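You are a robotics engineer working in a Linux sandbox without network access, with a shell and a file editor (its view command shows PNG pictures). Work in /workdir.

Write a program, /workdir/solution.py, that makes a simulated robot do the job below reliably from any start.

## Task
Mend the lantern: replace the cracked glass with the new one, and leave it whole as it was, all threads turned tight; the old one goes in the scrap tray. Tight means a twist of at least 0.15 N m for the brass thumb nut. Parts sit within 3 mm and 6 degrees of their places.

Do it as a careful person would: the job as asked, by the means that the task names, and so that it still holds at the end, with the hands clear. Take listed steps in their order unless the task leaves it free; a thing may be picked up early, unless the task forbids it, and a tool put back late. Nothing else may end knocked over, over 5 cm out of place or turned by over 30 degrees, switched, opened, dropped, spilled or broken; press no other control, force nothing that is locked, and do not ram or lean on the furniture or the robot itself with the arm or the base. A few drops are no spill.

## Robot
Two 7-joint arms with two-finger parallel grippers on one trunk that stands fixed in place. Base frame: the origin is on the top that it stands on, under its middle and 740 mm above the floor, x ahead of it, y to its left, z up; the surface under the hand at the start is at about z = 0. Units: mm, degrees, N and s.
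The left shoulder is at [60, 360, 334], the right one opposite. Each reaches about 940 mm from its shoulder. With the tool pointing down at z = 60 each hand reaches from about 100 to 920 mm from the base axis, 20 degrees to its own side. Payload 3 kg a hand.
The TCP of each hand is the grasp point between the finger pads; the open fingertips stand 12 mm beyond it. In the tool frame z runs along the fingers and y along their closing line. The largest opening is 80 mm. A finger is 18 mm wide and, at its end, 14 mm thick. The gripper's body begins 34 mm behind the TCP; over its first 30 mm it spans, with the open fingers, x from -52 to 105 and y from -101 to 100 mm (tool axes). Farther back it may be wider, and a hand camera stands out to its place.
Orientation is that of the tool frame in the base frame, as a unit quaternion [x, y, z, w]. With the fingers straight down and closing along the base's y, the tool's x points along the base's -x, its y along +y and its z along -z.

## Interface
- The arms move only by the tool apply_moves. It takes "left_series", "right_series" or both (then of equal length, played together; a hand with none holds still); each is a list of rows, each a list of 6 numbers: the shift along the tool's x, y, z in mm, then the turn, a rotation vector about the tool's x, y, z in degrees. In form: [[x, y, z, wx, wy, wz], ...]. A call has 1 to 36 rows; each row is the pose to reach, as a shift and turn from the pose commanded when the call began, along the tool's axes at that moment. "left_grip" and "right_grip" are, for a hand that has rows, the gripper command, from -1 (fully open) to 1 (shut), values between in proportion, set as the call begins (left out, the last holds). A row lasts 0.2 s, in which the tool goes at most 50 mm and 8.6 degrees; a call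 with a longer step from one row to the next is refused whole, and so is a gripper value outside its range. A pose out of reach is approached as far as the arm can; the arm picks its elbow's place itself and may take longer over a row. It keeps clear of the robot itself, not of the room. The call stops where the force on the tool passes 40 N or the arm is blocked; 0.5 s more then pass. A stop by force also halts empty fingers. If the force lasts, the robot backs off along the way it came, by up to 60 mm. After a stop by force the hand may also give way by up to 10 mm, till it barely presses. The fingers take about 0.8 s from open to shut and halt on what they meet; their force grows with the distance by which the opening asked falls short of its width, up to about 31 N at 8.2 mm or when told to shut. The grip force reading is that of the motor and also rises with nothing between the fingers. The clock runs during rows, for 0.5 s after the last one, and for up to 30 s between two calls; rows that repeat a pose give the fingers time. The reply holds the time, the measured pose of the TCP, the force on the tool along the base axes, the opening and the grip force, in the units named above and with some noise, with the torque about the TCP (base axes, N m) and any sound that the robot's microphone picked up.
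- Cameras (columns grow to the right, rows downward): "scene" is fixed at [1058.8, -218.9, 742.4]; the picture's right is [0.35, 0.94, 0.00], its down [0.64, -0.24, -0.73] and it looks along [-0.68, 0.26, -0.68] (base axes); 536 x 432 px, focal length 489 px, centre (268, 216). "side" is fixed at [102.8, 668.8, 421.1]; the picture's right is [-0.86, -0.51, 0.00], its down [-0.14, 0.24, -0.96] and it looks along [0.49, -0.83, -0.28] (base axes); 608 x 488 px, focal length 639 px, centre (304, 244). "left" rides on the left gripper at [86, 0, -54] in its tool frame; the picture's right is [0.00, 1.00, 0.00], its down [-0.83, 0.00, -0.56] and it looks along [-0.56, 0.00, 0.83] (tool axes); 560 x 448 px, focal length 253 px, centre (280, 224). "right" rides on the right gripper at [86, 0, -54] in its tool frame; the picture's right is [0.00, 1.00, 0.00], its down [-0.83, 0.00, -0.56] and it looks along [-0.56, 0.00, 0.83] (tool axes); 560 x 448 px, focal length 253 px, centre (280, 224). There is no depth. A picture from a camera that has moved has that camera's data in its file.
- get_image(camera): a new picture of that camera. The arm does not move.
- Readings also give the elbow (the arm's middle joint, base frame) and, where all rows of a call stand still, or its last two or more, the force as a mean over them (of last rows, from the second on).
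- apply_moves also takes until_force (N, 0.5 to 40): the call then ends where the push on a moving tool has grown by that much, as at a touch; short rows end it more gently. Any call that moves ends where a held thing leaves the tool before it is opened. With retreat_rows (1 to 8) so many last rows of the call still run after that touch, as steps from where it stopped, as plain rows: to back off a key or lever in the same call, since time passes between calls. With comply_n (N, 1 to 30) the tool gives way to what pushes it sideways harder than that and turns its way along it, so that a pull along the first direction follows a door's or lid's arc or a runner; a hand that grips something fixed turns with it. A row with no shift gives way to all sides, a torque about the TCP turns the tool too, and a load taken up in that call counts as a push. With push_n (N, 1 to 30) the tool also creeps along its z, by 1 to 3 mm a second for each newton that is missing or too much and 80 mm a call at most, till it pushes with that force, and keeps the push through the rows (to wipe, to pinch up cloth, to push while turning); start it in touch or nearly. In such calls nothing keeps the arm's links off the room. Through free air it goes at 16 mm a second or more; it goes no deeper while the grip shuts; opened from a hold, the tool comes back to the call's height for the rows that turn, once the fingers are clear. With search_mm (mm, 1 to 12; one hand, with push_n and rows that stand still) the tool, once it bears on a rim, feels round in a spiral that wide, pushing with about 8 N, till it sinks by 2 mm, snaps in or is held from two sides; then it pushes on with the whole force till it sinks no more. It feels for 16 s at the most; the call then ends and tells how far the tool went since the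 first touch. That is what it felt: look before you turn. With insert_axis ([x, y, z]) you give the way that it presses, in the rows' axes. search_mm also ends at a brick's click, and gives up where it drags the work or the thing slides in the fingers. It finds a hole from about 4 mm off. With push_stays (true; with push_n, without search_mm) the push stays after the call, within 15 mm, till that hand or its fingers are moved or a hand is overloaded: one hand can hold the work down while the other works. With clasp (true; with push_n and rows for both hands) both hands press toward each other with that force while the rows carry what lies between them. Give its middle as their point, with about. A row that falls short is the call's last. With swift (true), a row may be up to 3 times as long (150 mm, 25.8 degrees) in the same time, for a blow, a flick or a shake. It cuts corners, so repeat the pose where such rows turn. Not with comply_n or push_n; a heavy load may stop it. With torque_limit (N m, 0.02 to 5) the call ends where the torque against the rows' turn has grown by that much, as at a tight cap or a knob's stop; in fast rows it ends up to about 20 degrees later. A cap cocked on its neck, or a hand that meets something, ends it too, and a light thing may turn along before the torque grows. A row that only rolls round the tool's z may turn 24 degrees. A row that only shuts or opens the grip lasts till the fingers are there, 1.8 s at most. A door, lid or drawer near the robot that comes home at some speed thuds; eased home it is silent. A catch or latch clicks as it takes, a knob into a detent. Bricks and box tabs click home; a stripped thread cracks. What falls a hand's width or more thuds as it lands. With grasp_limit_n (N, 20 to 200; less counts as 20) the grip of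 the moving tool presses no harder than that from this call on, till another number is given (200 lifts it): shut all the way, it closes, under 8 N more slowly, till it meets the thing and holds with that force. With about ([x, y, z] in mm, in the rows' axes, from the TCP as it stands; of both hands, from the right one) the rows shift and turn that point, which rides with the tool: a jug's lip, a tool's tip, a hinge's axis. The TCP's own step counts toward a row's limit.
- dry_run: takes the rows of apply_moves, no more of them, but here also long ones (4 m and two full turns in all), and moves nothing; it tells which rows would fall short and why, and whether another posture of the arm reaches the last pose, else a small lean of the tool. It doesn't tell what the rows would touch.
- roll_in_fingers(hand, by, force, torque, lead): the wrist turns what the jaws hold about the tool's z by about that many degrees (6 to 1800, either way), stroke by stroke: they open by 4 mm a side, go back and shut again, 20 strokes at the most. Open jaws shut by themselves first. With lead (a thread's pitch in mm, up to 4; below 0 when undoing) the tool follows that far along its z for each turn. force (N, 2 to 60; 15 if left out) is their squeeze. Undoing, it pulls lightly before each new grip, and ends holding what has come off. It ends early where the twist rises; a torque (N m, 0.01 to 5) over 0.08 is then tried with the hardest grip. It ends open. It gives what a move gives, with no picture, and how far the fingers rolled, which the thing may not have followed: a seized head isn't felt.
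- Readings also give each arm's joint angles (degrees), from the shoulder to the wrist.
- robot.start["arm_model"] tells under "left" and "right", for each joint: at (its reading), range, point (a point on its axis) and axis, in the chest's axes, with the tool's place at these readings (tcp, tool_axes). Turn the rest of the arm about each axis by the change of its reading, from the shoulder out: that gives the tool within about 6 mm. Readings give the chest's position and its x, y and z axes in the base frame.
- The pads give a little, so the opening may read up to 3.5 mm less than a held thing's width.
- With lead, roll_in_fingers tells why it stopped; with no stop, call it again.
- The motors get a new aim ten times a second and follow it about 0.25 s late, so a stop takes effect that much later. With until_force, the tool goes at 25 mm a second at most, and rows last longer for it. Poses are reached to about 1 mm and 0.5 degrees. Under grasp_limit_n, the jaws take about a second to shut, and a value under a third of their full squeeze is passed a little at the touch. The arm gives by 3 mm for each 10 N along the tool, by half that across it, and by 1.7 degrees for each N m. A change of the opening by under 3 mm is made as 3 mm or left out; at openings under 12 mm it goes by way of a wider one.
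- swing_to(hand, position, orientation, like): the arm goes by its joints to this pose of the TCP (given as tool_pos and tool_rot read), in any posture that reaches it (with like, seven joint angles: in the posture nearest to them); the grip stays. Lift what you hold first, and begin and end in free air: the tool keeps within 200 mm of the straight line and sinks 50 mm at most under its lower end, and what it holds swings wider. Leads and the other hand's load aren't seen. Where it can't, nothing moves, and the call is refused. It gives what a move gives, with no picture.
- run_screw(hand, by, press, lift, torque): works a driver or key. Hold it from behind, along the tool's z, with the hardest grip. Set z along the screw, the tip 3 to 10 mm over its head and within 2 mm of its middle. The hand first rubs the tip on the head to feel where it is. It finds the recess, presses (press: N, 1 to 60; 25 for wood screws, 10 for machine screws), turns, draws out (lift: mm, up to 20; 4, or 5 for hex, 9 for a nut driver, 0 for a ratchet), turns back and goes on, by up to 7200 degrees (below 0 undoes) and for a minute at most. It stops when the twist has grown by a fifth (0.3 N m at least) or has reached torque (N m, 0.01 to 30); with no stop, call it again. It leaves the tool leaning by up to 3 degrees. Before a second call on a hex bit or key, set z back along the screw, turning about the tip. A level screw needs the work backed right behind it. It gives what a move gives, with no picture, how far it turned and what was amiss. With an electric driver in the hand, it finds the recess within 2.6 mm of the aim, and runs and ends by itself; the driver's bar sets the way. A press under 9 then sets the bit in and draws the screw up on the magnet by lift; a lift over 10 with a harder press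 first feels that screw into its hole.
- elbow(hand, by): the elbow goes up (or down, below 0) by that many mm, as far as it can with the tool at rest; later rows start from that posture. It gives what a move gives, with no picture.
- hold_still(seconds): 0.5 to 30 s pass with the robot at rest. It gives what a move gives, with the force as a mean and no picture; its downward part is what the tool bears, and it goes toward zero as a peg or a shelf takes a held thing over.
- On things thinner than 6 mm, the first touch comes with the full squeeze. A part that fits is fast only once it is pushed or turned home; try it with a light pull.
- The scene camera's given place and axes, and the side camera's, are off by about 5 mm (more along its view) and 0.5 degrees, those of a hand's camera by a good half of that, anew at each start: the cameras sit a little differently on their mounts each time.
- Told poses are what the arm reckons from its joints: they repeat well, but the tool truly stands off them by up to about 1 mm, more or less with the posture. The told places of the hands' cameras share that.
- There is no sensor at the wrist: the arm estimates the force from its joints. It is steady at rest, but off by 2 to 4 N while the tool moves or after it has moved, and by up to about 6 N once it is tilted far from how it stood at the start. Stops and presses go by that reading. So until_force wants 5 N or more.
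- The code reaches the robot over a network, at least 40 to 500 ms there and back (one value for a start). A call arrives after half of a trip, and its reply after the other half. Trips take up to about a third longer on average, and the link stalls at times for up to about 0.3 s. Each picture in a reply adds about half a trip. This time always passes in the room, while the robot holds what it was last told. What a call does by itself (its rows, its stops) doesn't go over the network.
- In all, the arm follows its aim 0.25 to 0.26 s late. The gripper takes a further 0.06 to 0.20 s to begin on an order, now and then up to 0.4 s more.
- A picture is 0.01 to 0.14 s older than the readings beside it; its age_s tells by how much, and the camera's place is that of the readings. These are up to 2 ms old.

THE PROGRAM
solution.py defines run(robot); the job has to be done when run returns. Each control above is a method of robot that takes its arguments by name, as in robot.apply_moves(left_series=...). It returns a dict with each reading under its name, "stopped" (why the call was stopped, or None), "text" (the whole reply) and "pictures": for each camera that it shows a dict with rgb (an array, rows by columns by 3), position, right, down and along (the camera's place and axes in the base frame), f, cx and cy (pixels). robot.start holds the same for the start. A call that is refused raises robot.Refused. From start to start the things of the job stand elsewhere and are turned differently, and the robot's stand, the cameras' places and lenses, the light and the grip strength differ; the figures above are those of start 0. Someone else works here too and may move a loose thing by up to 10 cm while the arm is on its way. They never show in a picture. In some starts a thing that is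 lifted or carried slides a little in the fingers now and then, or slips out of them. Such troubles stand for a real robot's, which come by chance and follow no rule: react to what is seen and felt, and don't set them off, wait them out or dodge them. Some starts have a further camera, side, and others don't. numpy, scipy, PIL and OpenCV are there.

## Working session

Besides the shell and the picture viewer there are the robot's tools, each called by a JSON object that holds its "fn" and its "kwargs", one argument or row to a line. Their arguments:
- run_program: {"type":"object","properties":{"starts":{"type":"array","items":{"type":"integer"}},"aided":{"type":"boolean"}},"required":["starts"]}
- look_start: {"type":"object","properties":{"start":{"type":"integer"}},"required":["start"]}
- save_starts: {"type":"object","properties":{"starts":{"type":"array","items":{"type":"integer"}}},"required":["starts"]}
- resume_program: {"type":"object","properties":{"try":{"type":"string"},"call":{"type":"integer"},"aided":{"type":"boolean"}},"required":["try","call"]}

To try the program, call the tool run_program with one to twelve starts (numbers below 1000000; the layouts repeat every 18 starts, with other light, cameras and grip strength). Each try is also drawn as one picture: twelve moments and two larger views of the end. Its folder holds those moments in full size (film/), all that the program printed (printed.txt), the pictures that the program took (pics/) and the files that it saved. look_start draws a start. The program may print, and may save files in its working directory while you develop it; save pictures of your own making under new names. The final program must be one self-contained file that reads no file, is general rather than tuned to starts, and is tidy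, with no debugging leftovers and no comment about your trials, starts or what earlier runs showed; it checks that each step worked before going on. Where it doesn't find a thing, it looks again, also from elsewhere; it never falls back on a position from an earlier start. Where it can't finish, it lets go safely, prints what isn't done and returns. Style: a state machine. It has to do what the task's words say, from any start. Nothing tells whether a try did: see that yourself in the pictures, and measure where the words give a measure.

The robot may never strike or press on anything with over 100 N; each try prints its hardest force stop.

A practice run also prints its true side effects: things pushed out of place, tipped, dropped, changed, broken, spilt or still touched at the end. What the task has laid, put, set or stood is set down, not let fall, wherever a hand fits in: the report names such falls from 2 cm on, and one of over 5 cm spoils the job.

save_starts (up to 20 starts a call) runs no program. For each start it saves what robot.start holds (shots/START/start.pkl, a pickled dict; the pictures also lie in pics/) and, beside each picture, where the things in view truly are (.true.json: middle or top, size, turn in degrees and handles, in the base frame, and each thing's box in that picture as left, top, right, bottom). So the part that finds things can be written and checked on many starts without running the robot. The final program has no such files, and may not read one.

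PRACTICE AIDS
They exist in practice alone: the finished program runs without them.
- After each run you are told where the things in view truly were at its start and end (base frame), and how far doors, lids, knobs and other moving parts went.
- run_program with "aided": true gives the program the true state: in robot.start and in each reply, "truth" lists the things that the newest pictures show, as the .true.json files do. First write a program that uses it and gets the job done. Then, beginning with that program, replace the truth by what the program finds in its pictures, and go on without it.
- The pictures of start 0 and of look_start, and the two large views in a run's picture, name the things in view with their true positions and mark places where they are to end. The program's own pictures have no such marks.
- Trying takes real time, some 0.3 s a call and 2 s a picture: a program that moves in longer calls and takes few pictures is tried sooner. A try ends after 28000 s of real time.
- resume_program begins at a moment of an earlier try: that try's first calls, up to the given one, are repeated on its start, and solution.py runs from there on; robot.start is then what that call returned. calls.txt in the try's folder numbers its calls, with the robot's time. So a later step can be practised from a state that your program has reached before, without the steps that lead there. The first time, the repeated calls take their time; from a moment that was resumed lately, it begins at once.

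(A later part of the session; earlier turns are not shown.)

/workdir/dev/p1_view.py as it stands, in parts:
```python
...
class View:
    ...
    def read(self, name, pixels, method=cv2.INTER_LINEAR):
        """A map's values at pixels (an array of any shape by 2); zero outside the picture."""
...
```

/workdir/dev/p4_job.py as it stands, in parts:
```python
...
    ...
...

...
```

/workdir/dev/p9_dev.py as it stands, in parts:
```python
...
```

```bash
        return self.look_round(arm, centre, ((450, 120), (420, 220), (400, 0)), (0, -80, 80))

    def calibrate(self, arm, shape, pose, freedom, height, more_views=()):
        """Learns how a hand's camera sits on its mount, from views round a thing; gives the thing's pose."""
        views = self.look_round(arm, pose.place, ((height, 0), (height + 50, 0), (height + 50, 90)), (70, 0, -70))
        result = fit(views + list(more_views), shape, pose, freedom, 12.0, arm.camera) if len(views) > 1 else None
        if not result or not result.good:
            raise Trouble(f"the {arm.side} camera could not be calibrated")
        return result.pose

    def lantern_shape(self):
        heights = [nut.seat[2] if nut.where is Where.LANTERN else None for nut in self.nuts]
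        return lantern_shape(self.roof.where is Where.LANTERN, heights)

    def measure_lantern(self, view):
        """Brings the lantern's pose up to date, and gives how far it was off."""
        before = self.lantern
        result = fit([view], self.lantern_shape(), before, STANDING_TURNED)
        if not result.good:
            place = find_foot([view], before.place, 130.0)[0].place
            yaw = before.yaw + wrap(2 * (find_rod_line([view], place, THREAD_TOP) - before.yaw)) / 2
            result = fit([view], self.lantern_shape(), Pose.upright(place, yaw), STANDING_TURNED)
        if not result.good:
            raise Trouble("the lantern is not in sight")
        self.lantern = result.pose
        return max(length(self.lantern(nut.seat) - before(nut.seat)) for nut in self.nuts)

    def find(self, part, views, centre, reach):
        """Looks for a part that stands on the table, and tells whether it is there."""
        pose, score = part.finder(views, centre, reach, self.room_for(part.radius - 10, [part]))
        near = [view for view in views if view.camera.calibrated]
        result = fit(near, part.shape, pose, STANDING_TURNED if part is self.roof else STANDING, 5.0)
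        if score > 0 and result.good:
            turned = part.pose is not None and abs(wrap(result.pose.yaw - part.pose.yaw)) > 90
            part.pose, part.where = Pose.upright(result.pose.place, result.pose.yaw + 180 * turned), Where.TABLE
        return score > 0 and result.good

    def measure(self, arm, part):
        """Brings a part's pose up to date from where the hand is, and gives how far it was off."""
        view, before = self.view(arm.side), self.pose_of(part)
        if part.where is Where.LANTERN:
            return self.measure_lantern(view)
        if not self.find(part, [view], before.place, 12.0) and not self.find(part, [view], before.place, 130.0):
            part.where = Where.LOST
            raise Trouble(f"the {part.name} is not where it was")
        return length(part.pose.place - before.place)

    def measure_load(self, arm, view):
        """Brings the pose of what a hand holds up to date."""
        part = arm.load
        freedom = (1, 6, 6, 6, 0.5, 6) if part is self.roof else (6, 0.5, 6, 0, 6, 0)
        result = fit([view], part.shape, view.tool * part.held, freedom, 5.0)
        if result.good:
            part.held = view.tool.inverse() * result.pose
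        return result.good

    def find_tray(self, views, centre, reach):
        pose, score = find_tray(views, centre, reach, self.room_for(55.0, ["tray", self.old]))
        if score > 0.3:
            self.tray = pose
        return score > 0.3

    def free_spots(self, part, arms, blocks):
        """Places on bare table where a part can stand, in range of the given arms: the handiest first."""
        places = grid(self.lantern.place, 400.0, 12.0)
        to_edge = self.table.edge_distance(places) - part.radius
        fine = (to_edge > 25) & self.table.bare(places[:, None] + ring(part.radius + 8, 0, 12)).all(-1)
        discs = np.c_[places, np.full(len(places), part.radius)][:, None]
        fine &= lift_needed(discs, blocks, 14.0) < 0
        cost = length(places - self.lantern.place) - 1.5 * to_edge.clip(0, 100) + 60 * (lift_needed(discs, blocks, 32.0) > 0)
        for arm in arms:
            distance = length(places - at_height(arm.shoulder, 0))
            fine &= (distance > 320) & (distance < 715)
        for arm in self.arms:
            fine &= length(places - at_height(arm.shoulder, 0)) > 270
        return places[fine][np.argsort(cost[fine])]


# ---------------------------------------------------------------------------------- the job

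class State(Enum):
    """The states of the job; each value names the method that does the state's work."""
    SURVEY = "survey"
    UNSCREW = "unscrew"
    PICK_UP = "pick_up"
    PUT_ASIDE = "put_aside"
    SCRAP = "scrap"
    SEAT_GLASS = "seat_glass"
    SEAT_ROOF = "seat_roof"
    SET_NUT = "set_nut"
    TIGHTEN = "tighten"
    SEARCH = "search"
    INSPECT = "inspect"
    DONE = "done"


class Job(Workplace):
    """The state machine.  Each state checks its own work; the next follows from where the parts are."""
    MAX_TROUBLES, STROKE, STROKE_OPENING, TIGHT = 6, 35, 32.0, 0.2

    def __init__(self, robot):
        super().__init__(robot)
        self.surveyed = self.inspected = False

    def next_state(self):
        """The state that is due, and the part that it works on."""
        if not self.surveyed:
            return State.SURVEY, None
        due = self.part_due()
        for arm in self.arms:
            part = arm.load
            if part is self.old and self.serves(arm, self.tray.place):
                return State.SCRAP, part
            if part and part is due and part is not self.old and arm is self.main and self.goes_in(part):
                return {self.new: State.SEAT_GLASS, self.roof: State.SEAT_ROOF}.get(part, State.SET_NUT), part
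            if part:
                return State.PUT_ASIDE, part
        for part in self.parts:
            if part.where is Where.LOST:
                return State.SEARCH, part
        if due is None:
            return (State.DONE if self.inspected else State.INSPECT), None
        if due in self.nuts and due.where is Where.LANTERN:
            return (State.TIGHTEN if self.goes_in(due) else State.UNSCREW), due
        return State.PICK_UP, due

    def goes_in(self, part):
        """Whether a part's way is into the lantern, and not out of it."""
        return part is self.new or (part is not self.old and self.new.where is Where.LANTERN)

    def part_due(self):
        if self.new.where is not Where.LANTERN:
            due = [part for part in self.nuts + [self.roof] if part.where is Where.LANTERN]
        else:
            due = []
        due += [self.old] if self.old.where is not Where.TRAY else []
        due += [part for part in (self.new, self.roof) if part.where is not Where.LANTERN]
        due += [nut for nut in self.nuts if not nut.tight]
        return due[0] if due else None

    def run(self):
        troubles = Counter()
        state, part = self.next_state()
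        while state is not State.DONE:
            try:
                getattr(self, state.value)(part)
            except Trouble as trouble:
                print(f"{state.name}: {trouble}")
                troubles[state, part] += 1
                self.recover()
                if troubles[state, part] >= self.MAX_TROUBLES:
                    return self.give_up()
            state, part = self.next_state()
        print("The lantern is mended, and the cracked glass is in the tray.")

    @staticmethod
    def serves(arm, place):
        return arm.spans(Pose.downward(at_height(place, 100), arm.polar(place)[1])) and arm.polar(place)[0] < 750

    # ------------------------------------------------------------------ looking the job over

    def survey(self, _):
        fixed = [self.view(name) for name in self.fixed]
        pose, score = find_lantern(fixed + [self.view(arm.side) for arm in self.arms])
        centre = pose.place if score > 0.35 else WORK_CENTRE
        self.main = min(self.arms, key=lambda arm: not self.serves(arm, centre))
        arm, other = self.main, self.other(self.main)
        self.park(other, other.parkings(centre)[0])
        views = self.overview(arm, centre)
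        pose, score = find_lantern(views)
        if score < 0.35:
            raise Trouble("the lantern is not in sight")
        arm.camera.wood = np.median([view.wood for view in views], axis=0)
        self.lantern = Pose.upright(pose.place, find_rod_line(views, pose.place, NUT_SEAT + NUT_H))
        self.table = TableMap(views + fixed, pose.place)
        leaflet, score = find_leaflet(views + fixed, pose)
        self.leaflet = leaflet if score > 0.2 else None
        self.lantern = self.calibrate(arm, self.lantern_shape(), self.lantern, STANDING_TURNED, 240.0, views)
        if not self.find_tray(views + fixed, pose.place, 450.0):
            raise Trouble("the tray is not in sight")
        self.find(self.new, views, pose.place, 450.0)
        self.surveyed = True

    def search(self, part):
        centre = part.pose.place if part.pose else self.lantern.place
        arm = self.main
        views = self.overview(arm, centre)
        if not self.find(part, views, centre, 450.0):
            raise Trouble(f"the {part.name} is not in sight")

    # ------------------------------------------------------------------ picking up and setting down

    def grasp_yaws(self, arm, part):
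        pose = self.pose_of(part)
        yaws = self.yaws_at(arm, pose.place)
        if part is self.roof:
            return sorted(pose.yaw + np.array([90.0, -90.0]), key=lambda yaw: abs(arm.roll(Pose.downward(pose.place, yaw)) + 45))
        return self.between_rods(arm) if part.where is Where.LANTERN else yaws

    def between_rods(self, arm):
        """Yaws at which the fingers go down beside the glass and clear of the rods."""
        yaws = [self.lantern.yaw + end + swing for swing in (22, -22, 10, -10, 0) for end in (0, 180)]
        return sorted(yaws, key=lambda yaw: abs(arm.roll(Pose.downward(self.lantern.place, yaw)) + 45) > 140)

    def take(self, arm, part, pose):
        """Notes that the hand holds a part that stands at the pose."""
        if not part.fits(arm.opening):
            raise Trouble(f"the fingers missed the {part.name}")
        yaw = pose.yaw if part is self.roof else arm.pose.yaw
        part.held = arm.pose.inverse() * Pose.upright(pose.place, yaw)
        part.pose, part.where, arm.load = pose, Where.HAND, part

    def let_go(self, arm, where, rise=None):
        """Opens the hand and lifts it clear of the part."""
        part, arm.load = arm.load, None
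        pose = arm.pose * part.held
        part.pose, part.where = Pose.upright(at_height(pose.place, TRAY_FLOOR * (where is Where.TRAY)), pose.yaw), where
        arm.grip(min(part.opening, part.width + 20))
        if rise != 0:
            arm.move(arm.aim.raised(part.height - part.grip + 60), 12.0)

    def pick_up(self, part):
        goal = self.tray if part is self.old else self.lantern
        arm = min([self.main, self.other(self.main)],
                  key=lambda arm: (not self.serves(arm, self.pose_of(part).place), not self.serves(arm, goal.place)))
        if part.where is Where.LANTERN:
            arm = self.main
        if not arm.camera.calibrated:
            self.park(self.other(arm), self.other(arm).parkings(part.pose.place)[0])
            part.pose = self.calibrate(arm, part.shape, part.pose, (2, 2, 0, 0, 0, 0), part.height + 110)
        for _ in range(3):
            place = self.pose_of(part).place + part.grip * UP
            blocks = self.blocks([part, "lantern"] if part.where is Where.LANTERN else [part])
            poses = [Pose.downward(place, yaw) for yaw in self.grasp_yaws(arm, part)]
            yaw = self.go(arm, self.clear_choices(arm, poses, part.opening, 75.0, blocks), part.opening)[0].yaw
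            if self.measure(arm, part) < 6.0:
                break
        else:
            raise Trouble(f"the {part.name} does not stay put")
        pose = self.pose_of(part)
        if part is self.roof:
            yaw = pose.yaw + 90 * np.sign(wrap(yaw - pose.yaw))
        arm.settle(Pose.downward(pose.place + (part.height + 22) * UP, yaw))
        if arm.feel(part.grip - part.height - 22, 5.0, 7.0):
            raise Trouble(f"the hand met something on its way down to the {part.name}")
        if self.measure(arm, part) > 4.0:
            raise Trouble(f"the {part.name} has moved")
        pose = self.pose_of(part)
        arm.settle(Pose.downward(pose.place + part.grip * UP, yaw))
        arm.grip(0.0)
        inside = part.where is Where.LANTERN
        self.take(arm, part, pose)
        rise = (CANDLE_TOP + 10 - FOOT_H if part is self.old else 26.0) if inside else 16.0
        if arm.feel(rise, 5.0, 12.0):
            arm.feel(pose.place[2] + part.grip - arm.pose.place[2], 3.0)
            self.let_go(arm, Where.LANTERN if inside else Where.TABLE)
            raise Trouble(f"the {part.name} sticks")
        self.measure_load(arm, self.view(arm.side))

    @staticmethod
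    def holding_at(arm, place, yaw):
        """The pose of a hand with the given yaw in which its load stands upright at a place."""
        pose = Pose.upright(place) * arm.load.held.inverse()
        return Pose.upright(place, yaw - pose.yaw) * arm.load.held.inverse()

    @staticmethod
    def underside(arm):
        return (arm.pose * arm.load.held).place

    def lower(self, arm, z, slack=5.0):
        """Lowers the load till it bears on something, and gives how far over the height z that is."""
        gap = self.underside(arm)[2] - z
        touched = gap > slack + 4 and arm.feel(slack + 3 - gap, 5.0, 7.0)
        if not touched and not arm.feel(z - slack - self.underside(arm)[2], 1.2, 6.0):
            return -slack
        return self.underside(arm)[2] - z

    def set_down(self, arm, place, where):
        part = arm.load
        self.measure_load(arm, self.view(arm.side))
        arm.move(self.holding_at(arm, at_height(place, self.underside(arm)[2]), arm.aim.yaw))
        if abs(self.lower(arm, place[2], 8.0)) > 7.5:
            raise Trouble(f"the {part.name} does not come to stand")
        self.let_go(arm, where)

    def put_aside(self, part):
        arm = next(arm for arm in self.arms if arm.load is part)
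        arms = self.arms if part in (self.old, self.new) and (part is self.old or arm is not self.main) else [arm]
        blocks = self.blocks() + [post(self.tray.place, 45.0, TRAY_FLOOR + GLASS_H)]
        if part in self.nuts and self.roof.where is Where.LANTERN:
            keep_free = [post(place, ROOF_R + 10, 5.0) for place in self.free_spots(self.roof, arms, blocks)[:1]]
        else:
            keep_free = []
        choices = []
        for place in self.free_spots(part, arms, blocks + keep_free)[:400]:
            poses = [self.holding_at(arm, place, yaw) for yaw in self.yaws_at(arm, place)]
            clear = [pose for pose in poses if arm.spans(pose) and lift_needed(arm.discs(pose, part.opening), blocks, 20.0) < 0]
            choices += [[pose.raised(25.0), pose] for pose in clear[:2] if len(clear) > 2]
            if len(choices) > 12:
                break
        pose = self.go(arm, choices)[1]
        self.set_down(arm, (pose * part.held).place, Where.TABLE)
        self.measure(arm, part)

    def scrap(self, part):
        arm = next(arm for arm in self.arms if arm.load is part)
        for _ in range(3):
            place = at_height(self.tray.place, TRAY_FLOOR)
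            poses = [self.holding_at(arm, place, yaw) for yaw in self.yaws_at(arm, place)]
            self.go(arm, self.clear_choices(arm, poses, arm.WIDE, TRAY_H + 15, self.blocks(["tray"])))
            if not self.find_tray([self.view(arm.side)], place, 130.0):
                raise Trouble("the tray is not in sight")
            if length(self.tray.place[:2] - place[:2]) < 15:
                break
        self.set_down(arm, at_height(self.tray.place, TRAY_FLOOR), Where.TRAY)

    # ------------------------------------------------------------------ fitting parts into the lantern

    def seat(self, arm, place, yaw, over, tolerance):
        """Lowers the load onto a place from a height over it, and tells whether it went home."""
        arm.settle(self.holding_at(arm, place + over * UP, yaw))
        return abs(self.lower(arm, place[2])) < tolerance

    def seat_glass(self, part):
        arm, over = self.main, CANDLE_TOP + 12 - FOOT_H
        poses = [self.holding_at(arm, self.lantern(part.seat), yaw) for yaw in self.between_rods(arm)]
        yaw = self.go(arm, [[pose.raised(over), pose] for pose in poses])[0].yaw
        view = self.view(arm.side)
        self.measure_load(arm, view)
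        if self.measure_lantern(view) > 6.0:
            raise Trouble("the lantern has moved")
        if not self.seat(arm, self.lantern(part.seat), yaw, over, 2.5):
            raise Trouble("the glass does not go into its seat")
        self.let_go(arm, Where.LANTERN)
        self.measure_lantern(self.view(arm.side))

    def seat_roof(self, part):
        arm, over = self.main, ROD_TOP + 8 - COLLAR_TOP
        self.measure_load(arm, self.view(arm.side))
        poses = [Pose.upright(self.lantern(part.seat), self.lantern.yaw + end) * part.held.inverse() for end in (0, 180)]
        pose = self.go(arm, [[pose.raised(over + 15), pose] for pose in poses])[0]
        end = 180.0 * (abs(wrap((pose * part.held).yaw - self.lantern.yaw)) > 90)
        if self.try_go(arm, [[pose.shifted(back * heading(pose.yaw) + 10 * UP)] for back in (95, 75)]):
            if self.measure_lantern(self.view(arm.side)) > 6.0:
                raise Trouble("the lantern has moved")
            self.go(arm, [[pose]])
        self.measure_load(arm, self.view(arm.side))
        yaw = (Pose.upright(np.zeros(3), self.lantern.yaw + end) * part.held.inverse()).yaw
        if not self.seat(arm, self.lantern(part.seat), yaw, over, 2.0):
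            raise Trouble("the roof does not go onto the rods")
        self.let_go(arm, Where.LANTERN)

    # ------------------------------------------------------------------ the nuts

    def go_over_rod(self, nut, rise, opening=None):
        """Takes the hand over a nut's rod, and gives the least and greatest yaw that it can roll to there.

        The camera stays on the outside: so the hand's body passes beside the chimney's ring.
        """
        arm, rod = self.main, self.lantern(nut.seat)
        place, middle = rod + nut.grip * UP, float(bearing(self.lantern.place - rod))
        yaws = [middle + swing for swing in range(-self.STROKE, self.STROKE + 1, 5)
                if arm.spans(Pose.downward(place, middle + swing))]
        ranges = [(low, high) for low in yaws[::2] for high in yaws[::-2] if high - low >= 25]
        ranges.sort(key=lambda ends: ends[0] - ends[1])
        choices = [[Pose.downward(place + rise * UP, low), Pose.downward(place, low), Pose.downward(place, (low + high) / 2),
                    Pose.downward(place, high), Pose.downward(place + rise * UP, high)] for low, high in ranges]
        return ranges[choices.index(self.go(arm, choices, opening))]

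    def two_views(self, yaw):
        """A view from where the hand is, and one after it has rolled to a yaw."""
        arm = self.main
        first = self.view(arm.side)
        arm.play(arm.rolled(yaw) + arm.rolled(yaw)[-1:])
        return [first, self.view(arm.side)]

    def centre_on(self, nut, yaw):
        """Measures a nut on its rod while the open hand rolls to a yaw; gives where its underside is."""
        result = fit(self.two_views(yaw), NUT, self.pose_of(nut), SCREWED, 6.0)
        if not result.good:
            raise Trouble("the nut is not on its rod")
        nut.seat[2] = np.clip(result.pose.place[2], NUT_SEAT, THREAD_TOP)
        shift = at_height(result.pose.place - self.lantern(nut.seat), 0)
        self.lantern = self.lantern.shifted(shift)
        if length(shift) > 5.0:
            raise Trouble("the lantern has moved")
        return self.lantern(nut.seat)

    def reach_round(self, nut, tighten):
        """Brings the open fingers down round a nut; gives the yaws at which strokes begin and end."""
        arm = self.main
        low, high = self.go_over_rod(nut, 65.0, self.STROKE_OPENING + 6)
        if self.measure_lantern(self.view(arm.side)) > 5.0:
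            low, high = self.go_over_rod(nut, 65.0)
        begin, end = (high, low) if tighten else (low, high)
        arm.settle(Pose.downward(self.lantern(nut.seat) + (nut.grip + 28) * UP, end))
        place = self.centre_on(nut, begin)
        arm.settle(Pose.downward(place + (nut.grip + 16) * UP, begin))
        if arm.feel(-16.0, 3.0, 7.0):
            raise Trouble("the hand met something on its way down to the nut")
        return begin, end

    def turn_nut(self, nut, end, sink=0.0):
        """Shuts the fingers on a nut and rolls them to a yaw."""
        arm = self.main
        lead_in = [arm.aim] + [arm.aim.raised(-sink)] * bool(sink)
        arm.play(lead_in + [pose.raised(-sink) for pose in arm.rolled(end)], 0.0)
        if not nut.fits(arm.opening):
            raise Trouble("the fingers missed the nut")

    def roll_back(self, begin, rise=0.0):
        arm = self.main
        lead_in = [arm.aim] + [arm.aim.raised(rise)] * bool(rise)
        arm.play(lead_in + [pose.raised(rise) for pose in arm.rolled(begin)], self.STROKE_OPENING)

    def regrip(self, nut, begin):
        """Opens, rolls back, and centres the hand on the nut again."""
        arm = self.main
        arm.grip(self.STROKE_OPENING)
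        arm.settle(Pose.downward(self.centre_on(nut, begin) + nut.grip * UP, begin))

    def comes_off(self):
        """Pulls lightly at the nut in the fingers: they rise only with a nut that is free."""
        arm, start = self.main, self.main.aim
        height = arm.pose.place[2]
        arm.move(start.raised(2.5))
        if arm.pose.place[2] - height > 1.4 and not arm.feel(18.0, 2.5, 7.0):
            return True
        arm.move(start)
        return False

    def unscrew(self, nut):
        arm = self.main
        begin, end = self.reach_round(nut, tighten=False)
        for _ in range(16):
            self.turn_nut(nut, end)
            for _ in range(int(270 / abs(end - begin))):
                self.roll_back(begin)
                self.turn_nut(nut, end)
            grip = arm.pose
            if nut.seat[2] > THREAD_TOP - 2.0 and self.comes_off():
                self.take(arm, nut, Pose.upright(self.lantern(nut.seat) + arm.pose.place - grip.place))
                self.measure_load(arm, self.view(arm.side))
                return
            self.regrip(nut, begin)
        raise Trouble("the nut does not come off")

    def set_nut(self, nut):
        arm = self.main
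        nut.seat[2] = THREAD_TOP
        low, high = self.go_over_rod(nut, 60.0)
        if self.measure_lantern(self.view(arm.side)) > 5.0:
            low, high = self.go_over_rod(nut, 60.0)
        arm.settle(self.holding_at(arm, at_height(self.lantern(nut.seat), ROD_TOP + 20), low))
        views = self.two_views(high)
        tip = fit(views, ROD_TIP, Pose.upright(at_height(self.lantern(nut.seat), 0)), STANDING, 4.0)
        if not tip.good or not self.measure_load(arm, views[1]):
            raise Trouble("the nut or its rod is not to be seen")
        self.lantern = self.lantern.shifted(at_height(tip.pose.place - self.lantern(nut.seat), 0))
        if not self.seat(arm, self.lantern(nut.seat), high, ROD_TOP + 3 - THREAD_TOP, 2.0):
            raise Trouble("the nut does not go onto its rod")
        self.let_go(arm, Where.LANTERN)

    def tighten(self, nut):
        arm = self.main
        begin, end = self.reach_round(nut, tighten=True)
        firm = 0
        for _ in range(16):
            for stroke in range(int(270 / abs(end - begin)) + 1):
                if stroke:
                    self.roll_back(begin, 0.6)
                self.turn_nut(nut, end, 0.6)
                firm = firm + 1 if arm.reading("wrist_torque")[2] > self.TIGHT else 0
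                if firm >= 2:
                    break
            self.regrip(nut, begin)
            if firm >= 2 and nut.seat[2] < NUT_SEAT + 1.0:
                nut.seat[2], nut.tight = NUT_SEAT, True
                arm.move(arm.aim.raised(70.0), 12.0)
                return
        raise Trouble("the nut does not get tight")

    # ------------------------------------------------------------------ ending

    def inspect(self, _):
        self.overview(self.main, self.lantern.place)
        self.inspected = True

    def recover(self):
        """Takes stock of the hands after a trouble, and lifts them out of it."""
        for arm in self.arms:
            if arm.parked:
                continue
            if arm.load and not arm.load.fits(arm.opening):
                arm.load.pose, arm.load.where = Pose.upright(at_height(arm.pose.place, 0)), Where.LOST
                arm.load = None
            try:
                arm.aim = arm.pose
                if not arm.load and arm.opening < 40:
                    arm.grip(arm.opening + 10)
                rise = lift_needed(arm.discs(arm.aim, arm.opening), self.blocks(), arm.MARGIN)
                arm.feel(float(np.clip(rise, 10.0, 150.0)), 5.0, 15.0)
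            except Trouble as trouble:
                print(f"RECOVER: {trouble}")

    def give_up(self):
        print("Not done.")


def run(robot):
    Job(robot).run()
E
cat > p9_dev.py <<'E'


# ===== development wrapper (never part of the final program)
import pickle, time as _time, traceback
np.set_printoptions(precision=1, suppress=True, linewidth=250)
_LOG = open('dev.txt', 'w'); _J = [None]; _N = [0]; _VIEWS = []
def log(*a):
    j = _J[0]; print(f"[{_N[0]} t{j.readings['time_s'] if j else 0}]", *a, file=_LOG, flush=True)
def truth(*names):
    t = _J[0].readings.get('truth') or []
    return ' | '.join(f"{x['name'][-9:]} {x.get('centre')} y{x.get('yaw')} t{x.get('tilt')}" for x in t if any(n in x['name'] for n in names))
class _R:
    def __init__(s, r): s.r = r; s.start = r.start; s.Refused = r.Refused; s.dry = 0
    def __getattr__(s, name):
        def f(**k):
            if name == 'dry_run': s.dry += 1
            try: r = getattr(s.r, name)(**k)
            except s.r.Refused as e:
                _N[0] += 1; log('REFUSED', name, e); raise
            _N[0] += 1
            if name == 'dry_run' and 'every row' not in r['text']: log('   dry', r['text'][:170].replace('\n', ' '))
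            if name == 'get_image' and 'truth' in r: _J[0].readings['truth'] = r['truth']
            if name in ('apply_moves', 'swing_to'):
                h = k.get('hand') or ('left' if 'left_series' in k else 'right')
                P = Pose(r[h+'_tool_pos'], Rotation.from_quat(r[h+'_tool_rot']).as_matrix())
                o = {a: b for a, b in k.items() if 'series' not in a and name != 'swing_to'}
                log('   ', h[0], len(k.get(h+'_series', [])), o or '', P.place, f"y{P.yaw:.1f} tilt{180-P.tilt:.1f} F{r[h+'_contact_force']} Tz{r[h+'_wrist_torque'][2]} w{r[h+'_grip_width']} g{r[h+'_grasp_force']}", r['stopped'] or '', [l for l in r['text'].split('\n') if 'sound' in l.lower() or 'heard' in l.lower() or 'out of reach' in l] or '')
            return r
        return f
_fit = fit
def fit(views, shape, pose, freedom, reach=8.0, camera=None):
    r = _fit(views, shape, pose, freedom, reach, camera)
    name = [k for k, v in globals().items() if v is shape and k.isupper()] or ['LANTERN']
    log('  fit', name[0], [getattr(v, 'n', -1) for v in views], r.pose.place, f"y{r.pose.yaw:.1f} t{r.pose.tilt:.1f} d{r.pose.place-pose.place} s{r.support:.2f}", 'ok' if r.good else 'BAD', camera.mount if camera else '',
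        truth({'NUT': 'nut', 'ROOF': 'roof', 'NEW_GLASS': 'glass', 'OLD_GLASS': 'cracked', 'LANTERN': 'foot', 'ROD_TIP': 'foot'}.get(name[0], '?')))
    return r
_view = Workplace.view
def view(self, name, picture=None):
    v = _view(self, name, picture); v.n = len(_VIEWS)
    _VIEWS.append(dict(n=v.n, call=_N[0], cam=name, jpg=cv2.imencode('.png', v.rgb.astype('u1'))[1], told=(v.told.place, v.told.axes), f=v.focal, c=v.centre, mount=v.camera.mount.copy(), wood=v.camera.wood, limbs=v.limbs,
                       tool=v.tool and (v.tool.place, v.tool.axes), opening=v.opening, truth=self.readings.get('truth'), state=getattr(self, 'now', None)))
    return v
Workplace.view = view
_next = Job.next_state
def next_state(self):
    s, p = _next(self); self.now = (s.name, p and p.name)
    log('STATE', s.name, p and p.name, 'dry', self.robot.dry, f'real {_time.time()-self.t0:.0f}')
    snap = {k: v for k, v in self.__dict__.items() if k not in ('robot', 'readings')}
    try:
        for a in self.arms: a.robot = a.readings = None
        _SNAPS[_N[0]] = _dump(snap)
    finally:
        for a in self.arms: a.robot, a.readings = self.robot, self.readings
    if STOP_AT and s.name == STOP_AT: return State.DONE, None
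    return s, p
Job.next_state = next_state
_SNAPS = {}
def _dump(o):
    import io
    class P(pickle.Pickler):
        def persistent_id(s, x):
            for k, v in globals().items():
                if v is x and (isinstance(x, (type, Shape)) or callable(x)) and getattr(x, '__module__', __name__) == __name__ and not k.startswith('_'): return k
    b = io.BytesIO(); P(b).dump(o); return b.getvalue()
def _load(b):
    import io
    class U(pickle.Unpickler):
        def persistent_load(s, k): return globals()[k]
    return U(io.BytesIO(b)).load()
_print = print
def print(*a, **k):
    if 'file' not in k: log('PRINT', *a)
    _print(*a, **k)
def run(robot):
    r = _R(robot)
    if RESUME:
        _N[0] = RESUME[0]; j = Job.__new__(Job); j.__dict__.update(_load(RESUME[1]))
        j.robot, j.readings = r, dict(robot.start)
        for a in j.arms: a.robot, a.readings = r, j.readings
    else: j = Job(r)
    j.t0 = _time.time(); _J[0] = j
    try:
        if 'experiment' in globals(): experiment(j)
        else: j.run()
    except Exception:
        log(traceback.format_exc()); _print(traceback.format_exc()[-600:])
    finally:
        pickle.dump(_VIEWS, open('views.pkl', 'wb')); pickle.dump(_SNAPS, open('snaps.pkl', 'wb'))
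E
cat > build.py <<'E'
"""build.py final | dev [stop=STATE] [resume=TRY:CALL] [exp=file]"""
import sys,glob,pickle
src=''.join(open(f).read() for f in sorted(glob.glob('/workdir/dev/p[0-8]_*.py')))
if sys.argv[1]!='final':
    o=dict(a.split('=') for a in sys.argv[2:]); R=None
    if 'resume' in o:
        t,c=o['resume'].split(':'); R=(int(c),pickle.load(open(f'/workdir/runs/{t}/snaps.pkl','rb'))[int(c)])
    src+=open('/workdir/dev/p9_dev.py').read()+f"\nSTOP_AT={o.get('stop')!r}\nRESUME={R!r}\n"+(open(o['exp']).read() if 'exp' in o else '')
compile(src,'s','exec'); open('/workdir/solution.py','w').write(src); print(len(src.split('\n')),'lines')
E
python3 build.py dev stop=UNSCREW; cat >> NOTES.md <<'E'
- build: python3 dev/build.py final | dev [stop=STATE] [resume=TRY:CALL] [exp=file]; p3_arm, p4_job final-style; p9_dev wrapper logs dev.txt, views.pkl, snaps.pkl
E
```

```text
1580 lines
```

{"fn": "run_program", "kwargs": {
  "starts": [0,7,11],
  "aided": true
}}

```text
start 0: the program ran to its end; ended at 29 s after 24 calls; force stops 0; side effects: none; picture: runs/012_start0/film.png
truly, at the start (base frame, mm): glass middle [233.0, 79.0, 55.0], turned 7.0 degrees; lantern roof middle [389.0, -35.0, 161.0], turned 135.0 degrees; brass thumb nut middle [428.0, -74.0, 137.0], turned 135.0 degrees; brass thumb nut middle [350.0, 3.0, 137.0], turned 135.0 degrees; cracked glass middle [389.0, -35.0, 73.0], turned 135.0 degrees; lantern scrap top [620.0, -150.0, 4.0], turned 154.0 degrees; leaflet middle [225.0, -255.0, 133.0], turned 126.0 degrees; scrap tray middle [620.0, -150.0, 18.0], turned 154.0 degrees; lantern foot middle [389.0, -35.0, 71.0], turned 135.0 degrees
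truly, at the end (base frame, mm): glass middle [233.0, 79.0, 55.0], turned 7.0 degrees; lantern roof middle [389.0, -35.0, 161.0], turned 135.0 degrees; brass thumb nut middle [428.0, -74.0, 137.0], turned 135.0 degrees; brass thumb nut middle [350.0, 3.0, 137.0], turned 135.0 degrees; cracked glass middle [389.0, -35.0, 73.0], turned 135.0 degrees; lantern scrap top [620.0, -150.0, 4.0], turned 154.0 degrees; lantern foot middle [389.0, -35.0, 71.0], turned 135.0 degrees; leaflet middle [225.0, -255.0, 133.0], turned 126.0 degrees; scrap tray middle [620.0, -150.0, 18.0], turned 154.0 degrees
The lantern is mended, and the cracked glass is in the tray.

start 7: the program ran to its end; ended at 23 s after 102 calls; force stops 0; side effects: none; picture: runs/012_start7/film.png
truly, at the start (base frame, mm): glass middle [23.0, 198.0, 55.0], turned -44.0 degrees; lantern roof middle [247.0, 318.0, 161.0], turned -135.0 degrees; brass thumb nut middle [286.0, 357.0, 137.0], turned -135.0 degrees; brass thumb nut middle [209.0, 279.0, 137.0], turned -135.0 degrees; cracked glass middle [247.0, 318.0, 73.0], turned -135.0 degrees; lantern scrap top [337.0, 510.0, 4.0], turned -150.0 degrees; leaflet middle [470.0, 137.0, 133.0], turned -149.0 degrees; scrap tray middle [337.0, 510.0, 18.0], turned -150.0 degrees; lantern foot middle [247.0, 318.0, 71.0], turned -135.0 degrees
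truly, at the end (base frame, mm): glass middle [23.0, 198.0, 55.0], turned -44.0 degrees; lantern roof middle [247.0, 318.0, 161.0], turned -135.0 degrees; brass thumb nut middle [286.0, 357.0, 137.0], turned -135.0 degrees; brass thumb nut middle [209.0, 279.0, 137.0], turned -135.0 degrees; cracked glass middle [247.0, 318.0, 73.0], turned -135.0 degrees; lantern scrap top [337.0, 510.0, 4.0], turned -150.0 degrees; lantern foot middle [247.0, 318.0, 71.0], turned -135.0 degrees; leaflet middle [470.0, 137.0, 133.0], turned -149.0 degrees; scrap tray middle [337.0, 510.0, 18.0], turned -150.0 degrees
The lantern is mended, and the cracked glass is in the tray.

start 11: the program ran to its end; ended at 32 s after 24 calls; force stops 0; side effects: none; picture: runs/012_start11/film.png
truly, at the start (base frame, mm): glass middle [106.0, 143.0, 55.0], turned 78.0 degrees; lantern roof middle [389.0, 35.0, 161.0], turned 135.0 degrees; brass thumb nut middle [428.0, -4.0, 137.0], turned 135.0 degrees; brass thumb nut middle [350.0, 74.0, 137.0], turned 135.0 degrees; cracked glass middle [389.0, 35.0, 73.0], turned 135.0 degrees; lantern scrap top [526.0, -98.0, 4.0], turned 106.0 degrees; scrap tray middle [526.0, -98.0, 18.0], turned 106.0 degrees; lantern foot middle [389.0, 35.0, 71.0], turned 135.0 degrees; leaflet middle [261.0, -190.0, 133.0], turned 131.0 degrees
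truly, at the end (base frame, mm): glass middle [106.0, 143.0, 55.0], turned 78.0 degrees; lantern roof middle [389.0, 35.0, 161.0], turned 135.0 degrees; brass thumb nut middle [428.0, -4.0, 137.0], turned 135.0 degrees; brass thumb nut middle [350.0, 74.0, 137.0], turned 135.0 degrees; cracked glass middle [389.0, 35.0, 73.0], turned 135.0 degrees; lantern scrap top [526.0, -98.0, 4.0], turned 106.0 degrees; lantern foot middle [389.0, 35.0, 71.0], turned 135.0 degrees; scrap tray middle [526.0, -98.0, 18.0], turned 106.0 degrees; leaflet middle [261.0, -190.0, 133.0], turned 131.0 degrees
The lantern is mended, and the cracked glass is in the tray.
```

```bash
cd /workdir; wc -l dev/p*_*.py; cut -c1-200 runs/012_start0/dev.txt; grep -v "  dry" runs/012_start7/dev.txt | cut -c1-200;  grep "  dry" runs/012_start7/dev.txt | cut -c1-170 | awk 'NR%8==0'; tail -3 runs/012_start0/calls.txt | cut -c1-150
```

```text
  105 dev/p0_head.py
  287 dev/p1_view.py
  186 dev/p2_find.py
  237 dev/p3_arm.py
  673 dev/p4_job.py
   88 dev/p9_dev.py
 1576 total
[0 t0.0] STATE SURVEY None dry 0 real 0
[5 t0.0]     l 3  [616.4 259.6 380.6] y0.0 tilt0.0 F[1.3, 0.7, 1.0] Tz0.01 w79.9 g0.0  
[6 t2.2]     l 0  [364.6 663.3 399.5] y45.0 tilt0.3 F[-0.5, -0.5, 3.4] Tz0.12 w79.9 g0.1  
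[8 t4.9]     r 15 {'right_grip': -1.0} [ 308.  -122.8  449.3] y43.7 tilt0.2 F[-0.5, -0.5, -1.3] Tz-0.07 w79.9 g0.0  
[11 t8.6]     r 13 {'right_grip': -1.0} [298.   31.2 448.8] y-36.3 tilt0.2 F[-0.1, -1.8, 0.3] Tz-0.06 w79.9 g0.0  
[14 t12.1]     r 24 {'right_grip': -1.0} [ 462.1 -140.   450.4] y-236.2 tilt0.0 F[-1.7, -1.3, 0.7] Tz-0.16 w79.9 g0.1  
[17 t17.8]     r 13 {'right_grip': -1.0} [389.6 -37.2 239.5] y-245.5 tilt0.3 F[0.1, -1.0, -0.7] Tz0.02 w79.9 g0.1  
[20 t22.0]     r 12 {'right_grip': -1.0} [389.8 -37.6 239.3] y44.4 tilt0.1 F[-1.4, -0.9, 0.1] Tz-0.03 w79.9 g0.1  
[23 t25.3]     r 12 {'right_grip': -1.0} [390.  -37.3 239.4] y-25.5 tilt0.2 F[-0.8, -1.1, -0.5] Tz0.0 w79.9 g0.0  
[24 t28.5]   fit LANTERN [7, 8, 9, 4, 5, 6] [389.3 -35.5   0. ] y-225.0 t0.0 d[-0.7  2.   0. ] s0.95 ok [-0.4 -3.4 -4.9  0.1 -0.1  0.5] tern foot [389.0, -35.0, 71.0] y135.0 t0
[24 t28.5]   fit NEW_GLASS [4, 5, 6] [233.5  78.3   0. ] y0.0 t0.0 d[-0.5 -0.2  0. ] s0.40 ok  glass [233.0, 79.0, 55.0] y7.0 t0 | ked glass [389.0, -35.0, 73.0] y135.0 t0
[24 t28.5] STATE UNSCREW nut dry 6 real 28
[24 t28.5] PRINT The lantern is mended, and the cracked glass is in the tray.
[0 t0.0] STATE SURVEY None dry 0 real 0
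[5 t0.0]     l 3  [433.7 512.8 380.8] y0.0 tilt0.0 F[0.7, 0.6, -0.3] Tz0.29 w80.0 g0.0  
[6 t1.9]     l 0  [336.  689.4 399.7] y49.9 tilt0.3 F[2.3, -0.3, -0.1] Tz0.33 w80.0 g0.1  
[8 t4.0]     r 20 {'right_grip': -1.0} [225.8 202.1 449.9] y73.5 tilt0.3 F[1.1, -0.7, -0.4] Tz0.1 w80.0 g0.1  
[20 t8.6]     r 14 {'right_grip': -1.0} [367.1 263.8 449.6] y-206.5 tilt0.1 F[-0.6, 0.3, -1.9] Tz-0.01 w80.0 g0.1  
[41 t12.7]     r 10 {'right_grip': -1.0} [321.9 254.6 289.9] y-215.7 tilt0.1 F[1.0, 0.7, -0.4] Tz0.14 w80.0 g0.1  
[70 t16.9]     r 9 {'right_grip': -1.0} [264.2 218.1 289.9] y-261.0 tilt0.1 F[1.6, 1.0, -0.3] Tz0.17 w80.0 g0.1  
[102 t20.8]   fit LANTERN [6, 7, 4, 5] [247.1 318.    0. ] y44.3 t0.0 d[-2.9 10.5  0. ] s0.98 ok [ 3.8  3.5  0.9  0.1 -0.4  0.3] tern foot [247.0, 318.0, 71.0] y-135.0 t0
[102 t20.8]   fit NEW_GLASS [4, 5] [ 21.1 199.1   0. ] y0.0 t0.0 d[-0.9 -0.4  0. ] s0.31 ok  glass [23.0, 198.0, 55.0] y-44.0 t0 | ked glass [247.0, 318.0, 73.0] y-135.0 t0
[102 t20.8] STATE UNSCREW nut dry 88 real 44
[102 t20.8] PRINT The lantern is mended, and the cracked glass is in the tray.
[17 t8.6]    dry right hand would fall short: row 13, 14, 15, 16, 17, 18 (row 13: the arm would meet the other arm; short by 34.0 mm and 5.0 degrees; no clear posture rea
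[28 t12.7]    dry right hand would fall short: row 5, 6, 7, 8, 9, 10, 11, 12, 13 (row 5: the arm would meet the other arm; short by 21.0 mm and 3.0 degrees; another postu
[36 t12.7]    dry right hand would fall short: row 22, 23, 24, 25, 26, 27, 28, 29 (row 22: the arm would meet the other arm; short by 19.0 mm and 1.0 degrees; no clear po
[47 t16.9]    dry right hand would fall short: row 10, 11, 12, 13, 14, 15, 16, 17, 18 (row 10: the arm would meet the other arm; short by 17.0 mm and 7.0 degrees; no clea
[55 t16.9]    dry right hand would fall short: row 7, 8, 9, 10, 11, 12, 13, 14, 15 (row 7: the arm would meet the other arm; short by 3.0 mm and 3.0 degrees; no clear pos
[63 t16.9]    dry right hand would fall short: row 8, 9, 10, 11, 12, 13, 14, 15, 16 (row 8: the arm would meet the other arm; short by 3.0 mm and 2.0 degrees; no clear po
[74 t20.8]    dry right hand would fall short: row 3, 4, 5, 6, 7, 8, 9, 10, 11, 12, 13, 14, 15, 16, 17, 18 (row 3: the arm would meet the other arm; short by 31.0 mm and 
[82 t20.8]    dry right hand would fall short: row 3, 4, 5, 6, 7, 8, 9, 10, 11, 12, 13, 14, 15, 16, 17, 18 (row 3: the arm would meet the other arm; short by 29.0 mm and 
[90 t20.8]    dry right hand would fall short: row 3, 4, 5, 6, 7, 8, 9, 10, 11, 12, 13, 14, 15, 16, 17, 18, 19 (row 3: the arm would meet the other arm; short by 19.0 mm 
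[98 t20.8]    dry right hand would fall short: row 3, 4, 5, 6, 7, 8, 9, 10, 11, 12, 13, 14, 15, 16, 17, 18, 19 (row 3: the arm would meet the other arm; short by 25.0 mm 
22 25.5 s dry_run
23 28.5 s apply_moves
24 28.6 s get_image
```

```bash
cd /workdir; python3 dev/build.py dev; cat > dev/sh.py <<'E'
"""sh.py RUN [pattern] : condensed log"""
import sys,re,glob
for d in sorted(glob.glob(f'/workdir/runs/{sys.argv[1]}*'),key=lambda d:int(d.split('start')[-1])):
    L=open(d+'/dev.txt').read().split('\n'); print('==',d.split('/')[-1])
    out=[]
    for l in L:
        m=re.match(r'\[(\d+) t([\d.]+)\] (STATE|PRINT|REFUSED) (.*)',l)
        if m and m[3]=='STATE': out.append(f"{m[4].split(' dry')[0].replace(' None','').lower()}@{m[1]}")
        elif m: out.append(f"\n   !!{m[1]} {m[4][:110]}\n  ")
        elif 'Error' in l: out.append('\n   '+l[:200])
    print('  ',' '.join(out),L[-2][:14])
E
```

```text
1580 lines
```

{"fn": "run_program", "kwargs": {
  "starts": [0,3,5,11],
  "aided": true
}}

```text
start 0: the program ran to its end; ended at 657 s after 475 calls; force stops 0; side effects: none; picture: runs/013_start0/film.png
truly, at the start (base frame, mm): glass middle [233.0, 79.0, 55.0], turned 7.0 degrees; lantern roof middle [389.0, -35.0, 161.0], turned 135.0 degrees; brass thumb nut middle [428.0, -74.0, 137.0], turned 135.0 degrees; brass thumb nut middle [350.0, 3.0, 137.0], turned 135.0 degrees; cracked glass middle [389.0, -35.0, 73.0], turned 135.0 degrees; lantern scrap top [620.0, -150.0, 4.0], turned 154.0 degrees; leaflet middle [225.0, -255.0, 133.0], turned 126.0 degrees; scrap tray middle [620.0, -150.0, 18.0], turned 154.0 degrees; lantern foot middle [389.0, -35.0, 71.0], turned 135.0 degrees
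truly, at the end (base frame, mm): glass middle [233.0, 79.0, 55.0], turned 7.0 degrees; lantern roof middle [354.0, 137.0, 33.0], turned 151.0 degrees; brass thumb nut middle [487.0, -207.0, 6.0], turned -96.0 degrees; brass thumb nut middle [423.0, -187.0, 6.0], turned -133.0 degrees; cracked glass middle [626.0, -148.0, 59.0], turned 73.0 degrees; lantern scrap top [620.0, -150.0, 4.0], turned 154.0 degrees; lantern foot middle [393.0, -39.0, 71.0], turned 139.0 degrees; leaflet middle [225.0, -255.0, 133.0], turned 126.0 degrees
PICK_UP: the new glass is not where it was
PICK_UP: the new glass is not where it was
PICK_UP: the new glass is not where it was
PICK_UP: the new glass is not where it was
PICK_UP: the new glass is not where it was
PICK_UP: the new glass is not where it was
Not done.

start 3: the program ran to its end; ended at 565 s after 388 calls; force stops 0; side effects: none; picture: runs/013_start3/film.png
truly, at the start (base frame, mm): glass middle [506.0, 138.0, 55.0], turned 4.0 degrees; lantern roof middle [495.0, -71.0, 161.0], turned 135.0 degrees; brass thumb nut middle [534.0, -110.0, 137.0], turned 135.0 degrees; brass thumb nut middle [456.0, -32.0, 137.0], turned 135.0 degrees; cracked glass middle [495.0, -71.0, 73.0], turned 135.0 degrees; lantern scrap top [712.0, -217.0, 4.0], turned 155.0 degrees; leaflet middle [279.0, -258.0, 133.0], turned 135.0 degrees; lantern foot middle [495.0, -71.0, 71.0], turned 135.0 degrees; scrap tray middle [712.0, -217.0, 18.0], turned 155.0 degrees
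truly, at the end (base frame, mm): glass middle [506.0, 138.0, 55.0], turned 4.0 degrees; lantern roof middle [332.0, -4.0, 33.0], turned 142.0 degrees; brass thumb nut middle [671.0, -54.0, 6.0], turned 12.0 degrees; brass thumb nut middle [563.0, -243.0, 6.0], turned -23.0 degrees; cracked glass middle [493.0, -73.0, 73.0], turned 136.0 degrees; lantern scrap top [712.0, -217.0, 4.0], turned 155.0 degrees; lantern foot middle [493.0, -72.0, 71.0], turned 136.0 degrees; leaflet middle [279.0, -258.0, 133.0], turned 135.0 degrees; scrap tray middle [712.0, -217.0, 18.0], turned 155.0 degrees
SEARCH: the new glass is not in sight
PICK_UP: the lantern is not in sight
PICK_UP: the lantern is not in sight
PICK_UP: the lantern is not in sight
PICK_UP: the lantern is not in sight
PICK_UP: the lantern is not in sight
PICK_UP: the lantern is not in sight
Not done.

start 5: the program ran to its end; ended at 653 s after 415 calls; force stops 0; side effects: none; picture: runs/013_start5/film.png
truly, at the start (base frame, mm): glass middle [314.0, 68.0, 55.0], turned 97.0 degrees; lantern roof middle [389.0, -35.0, 161.0], turned 135.0 degrees; brass thumb nut middle [428.0, -74.0, 137.0], turned 135.0 degrees; brass thumb nut middle [350.0, 3.0, 137.0], turned 135.0 degrees; cracked glass middle [389.0, -35.0, 73.0], turned 135.0 degrees; lantern scrap top [508.0, -179.0, 4.0], turned 110.0 degrees; scrap tray middle [508.0, -179.0, 18.0], turned 110.0 degrees; leaflet middle [193.0, -219.0, 133.0], turned 135.0 degrees; lantern foot middle [389.0, -35.0, 71.0], turned 135.0 degrees
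truly, at the end (base frame, mm): glass middle [314.0, 68.0, 55.0], turned 97.0 degrees; lantern roof middle [438.0, 137.0, 33.0], turned 145.0 degrees; brass thumb nut middle [523.0, 22.0, 6.0], turned -52.0 degrees; brass thumb nut middle [561.0, -30.0, 6.0], turned -155.0 degrees; cracked glass middle [393.0, -40.0, 73.0], turned 139.0 degrees; lantern scrap top [508.0, -179.0, 4.0], turned 110.0 degrees; lantern foot middle [393.0, -39.0, 71.0], turned 137.0 degrees; scrap tray middle [508.0, -179.0, 18.0], turned 110.0 degrees; leaflet middle [193.0, -219.0, 133.0], turned 135.0 degrees
PUT_ASIDE: the nut left the fingers
PICK_UP: the lantern is not in sight
PICK_UP: the lantern is not in sight
PICK_UP: the lantern is not in sight
PICK_UP: the lantern is not in sight
PICK_UP: the lantern is not in sight
PICK_UP: the lantern is not in sight
Not done.

start 11: the program ran to its end; ended at 496 s after 361 calls; force stops 0; side effects: none; picture: runs/013_start11/film.png
truly, at the start (base frame, mm): glass middle [106.0, 143.0, 55.0], turned 78.0 degrees; lantern roof middle [389.0, 35.0, 161.0], turned 135.0 degrees; brass thumb nut middle [428.0, -4.0, 137.0], turned 135.0 degrees; brass thumb nut middle [350.0, 74.0, 137.0], turned 135.0 degrees; cracked glass middle [389.0, 35.0, 73.0], turned 135.0 degrees; lantern scrap top [526.0, -98.0, 4.0], turned 106.0 degrees; scrap tray middle [526.0, -98.0, 18.0], turned 106.0 degrees; lantern foot middle [389.0, 35.0, 71.0], turned 135.0 degrees; leaflet middle [261.0, -190.0, 133.0], turned 131.0 degrees
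truly, at the end (base frame, mm): glass middle [106.0, 143.0, 55.0], turned 78.0 degrees; lantern roof middle [383.0, 24.0, 161.0], turned 152.0 degrees; brass thumb nut middle [437.0, 201.0, 6.0], turned -18.0 degrees; brass thumb nut middle [544.0, 83.0, 6.0], turned 6.0 degrees; cracked glass middle [384.0, 24.0, 73.0], turned 152.0 degrees; lantern scrap top [526.0, -98.0, 4.0], turned 106.0 degrees; lantern foot middle [383.0, 24.0, 71.0], turned 153.0 degrees; leaflet middle [261.0, -190.0, 133.0], turned 131.0 degrees; scrap tray middle [526.0, -98.0, 18.0], turned 106.0 degrees
PUT_ASIDE: the nut does not come to stand
PICK_UP: the lantern is not in sight
PICK_UP: the lantern is not in sight
PICK_UP: the lantern is not in sight
PICK_UP: the lantern is not in sight
PICK_UP: the lantern is not in sight
PICK_UP: the lantern is not in sight
Not done.
```

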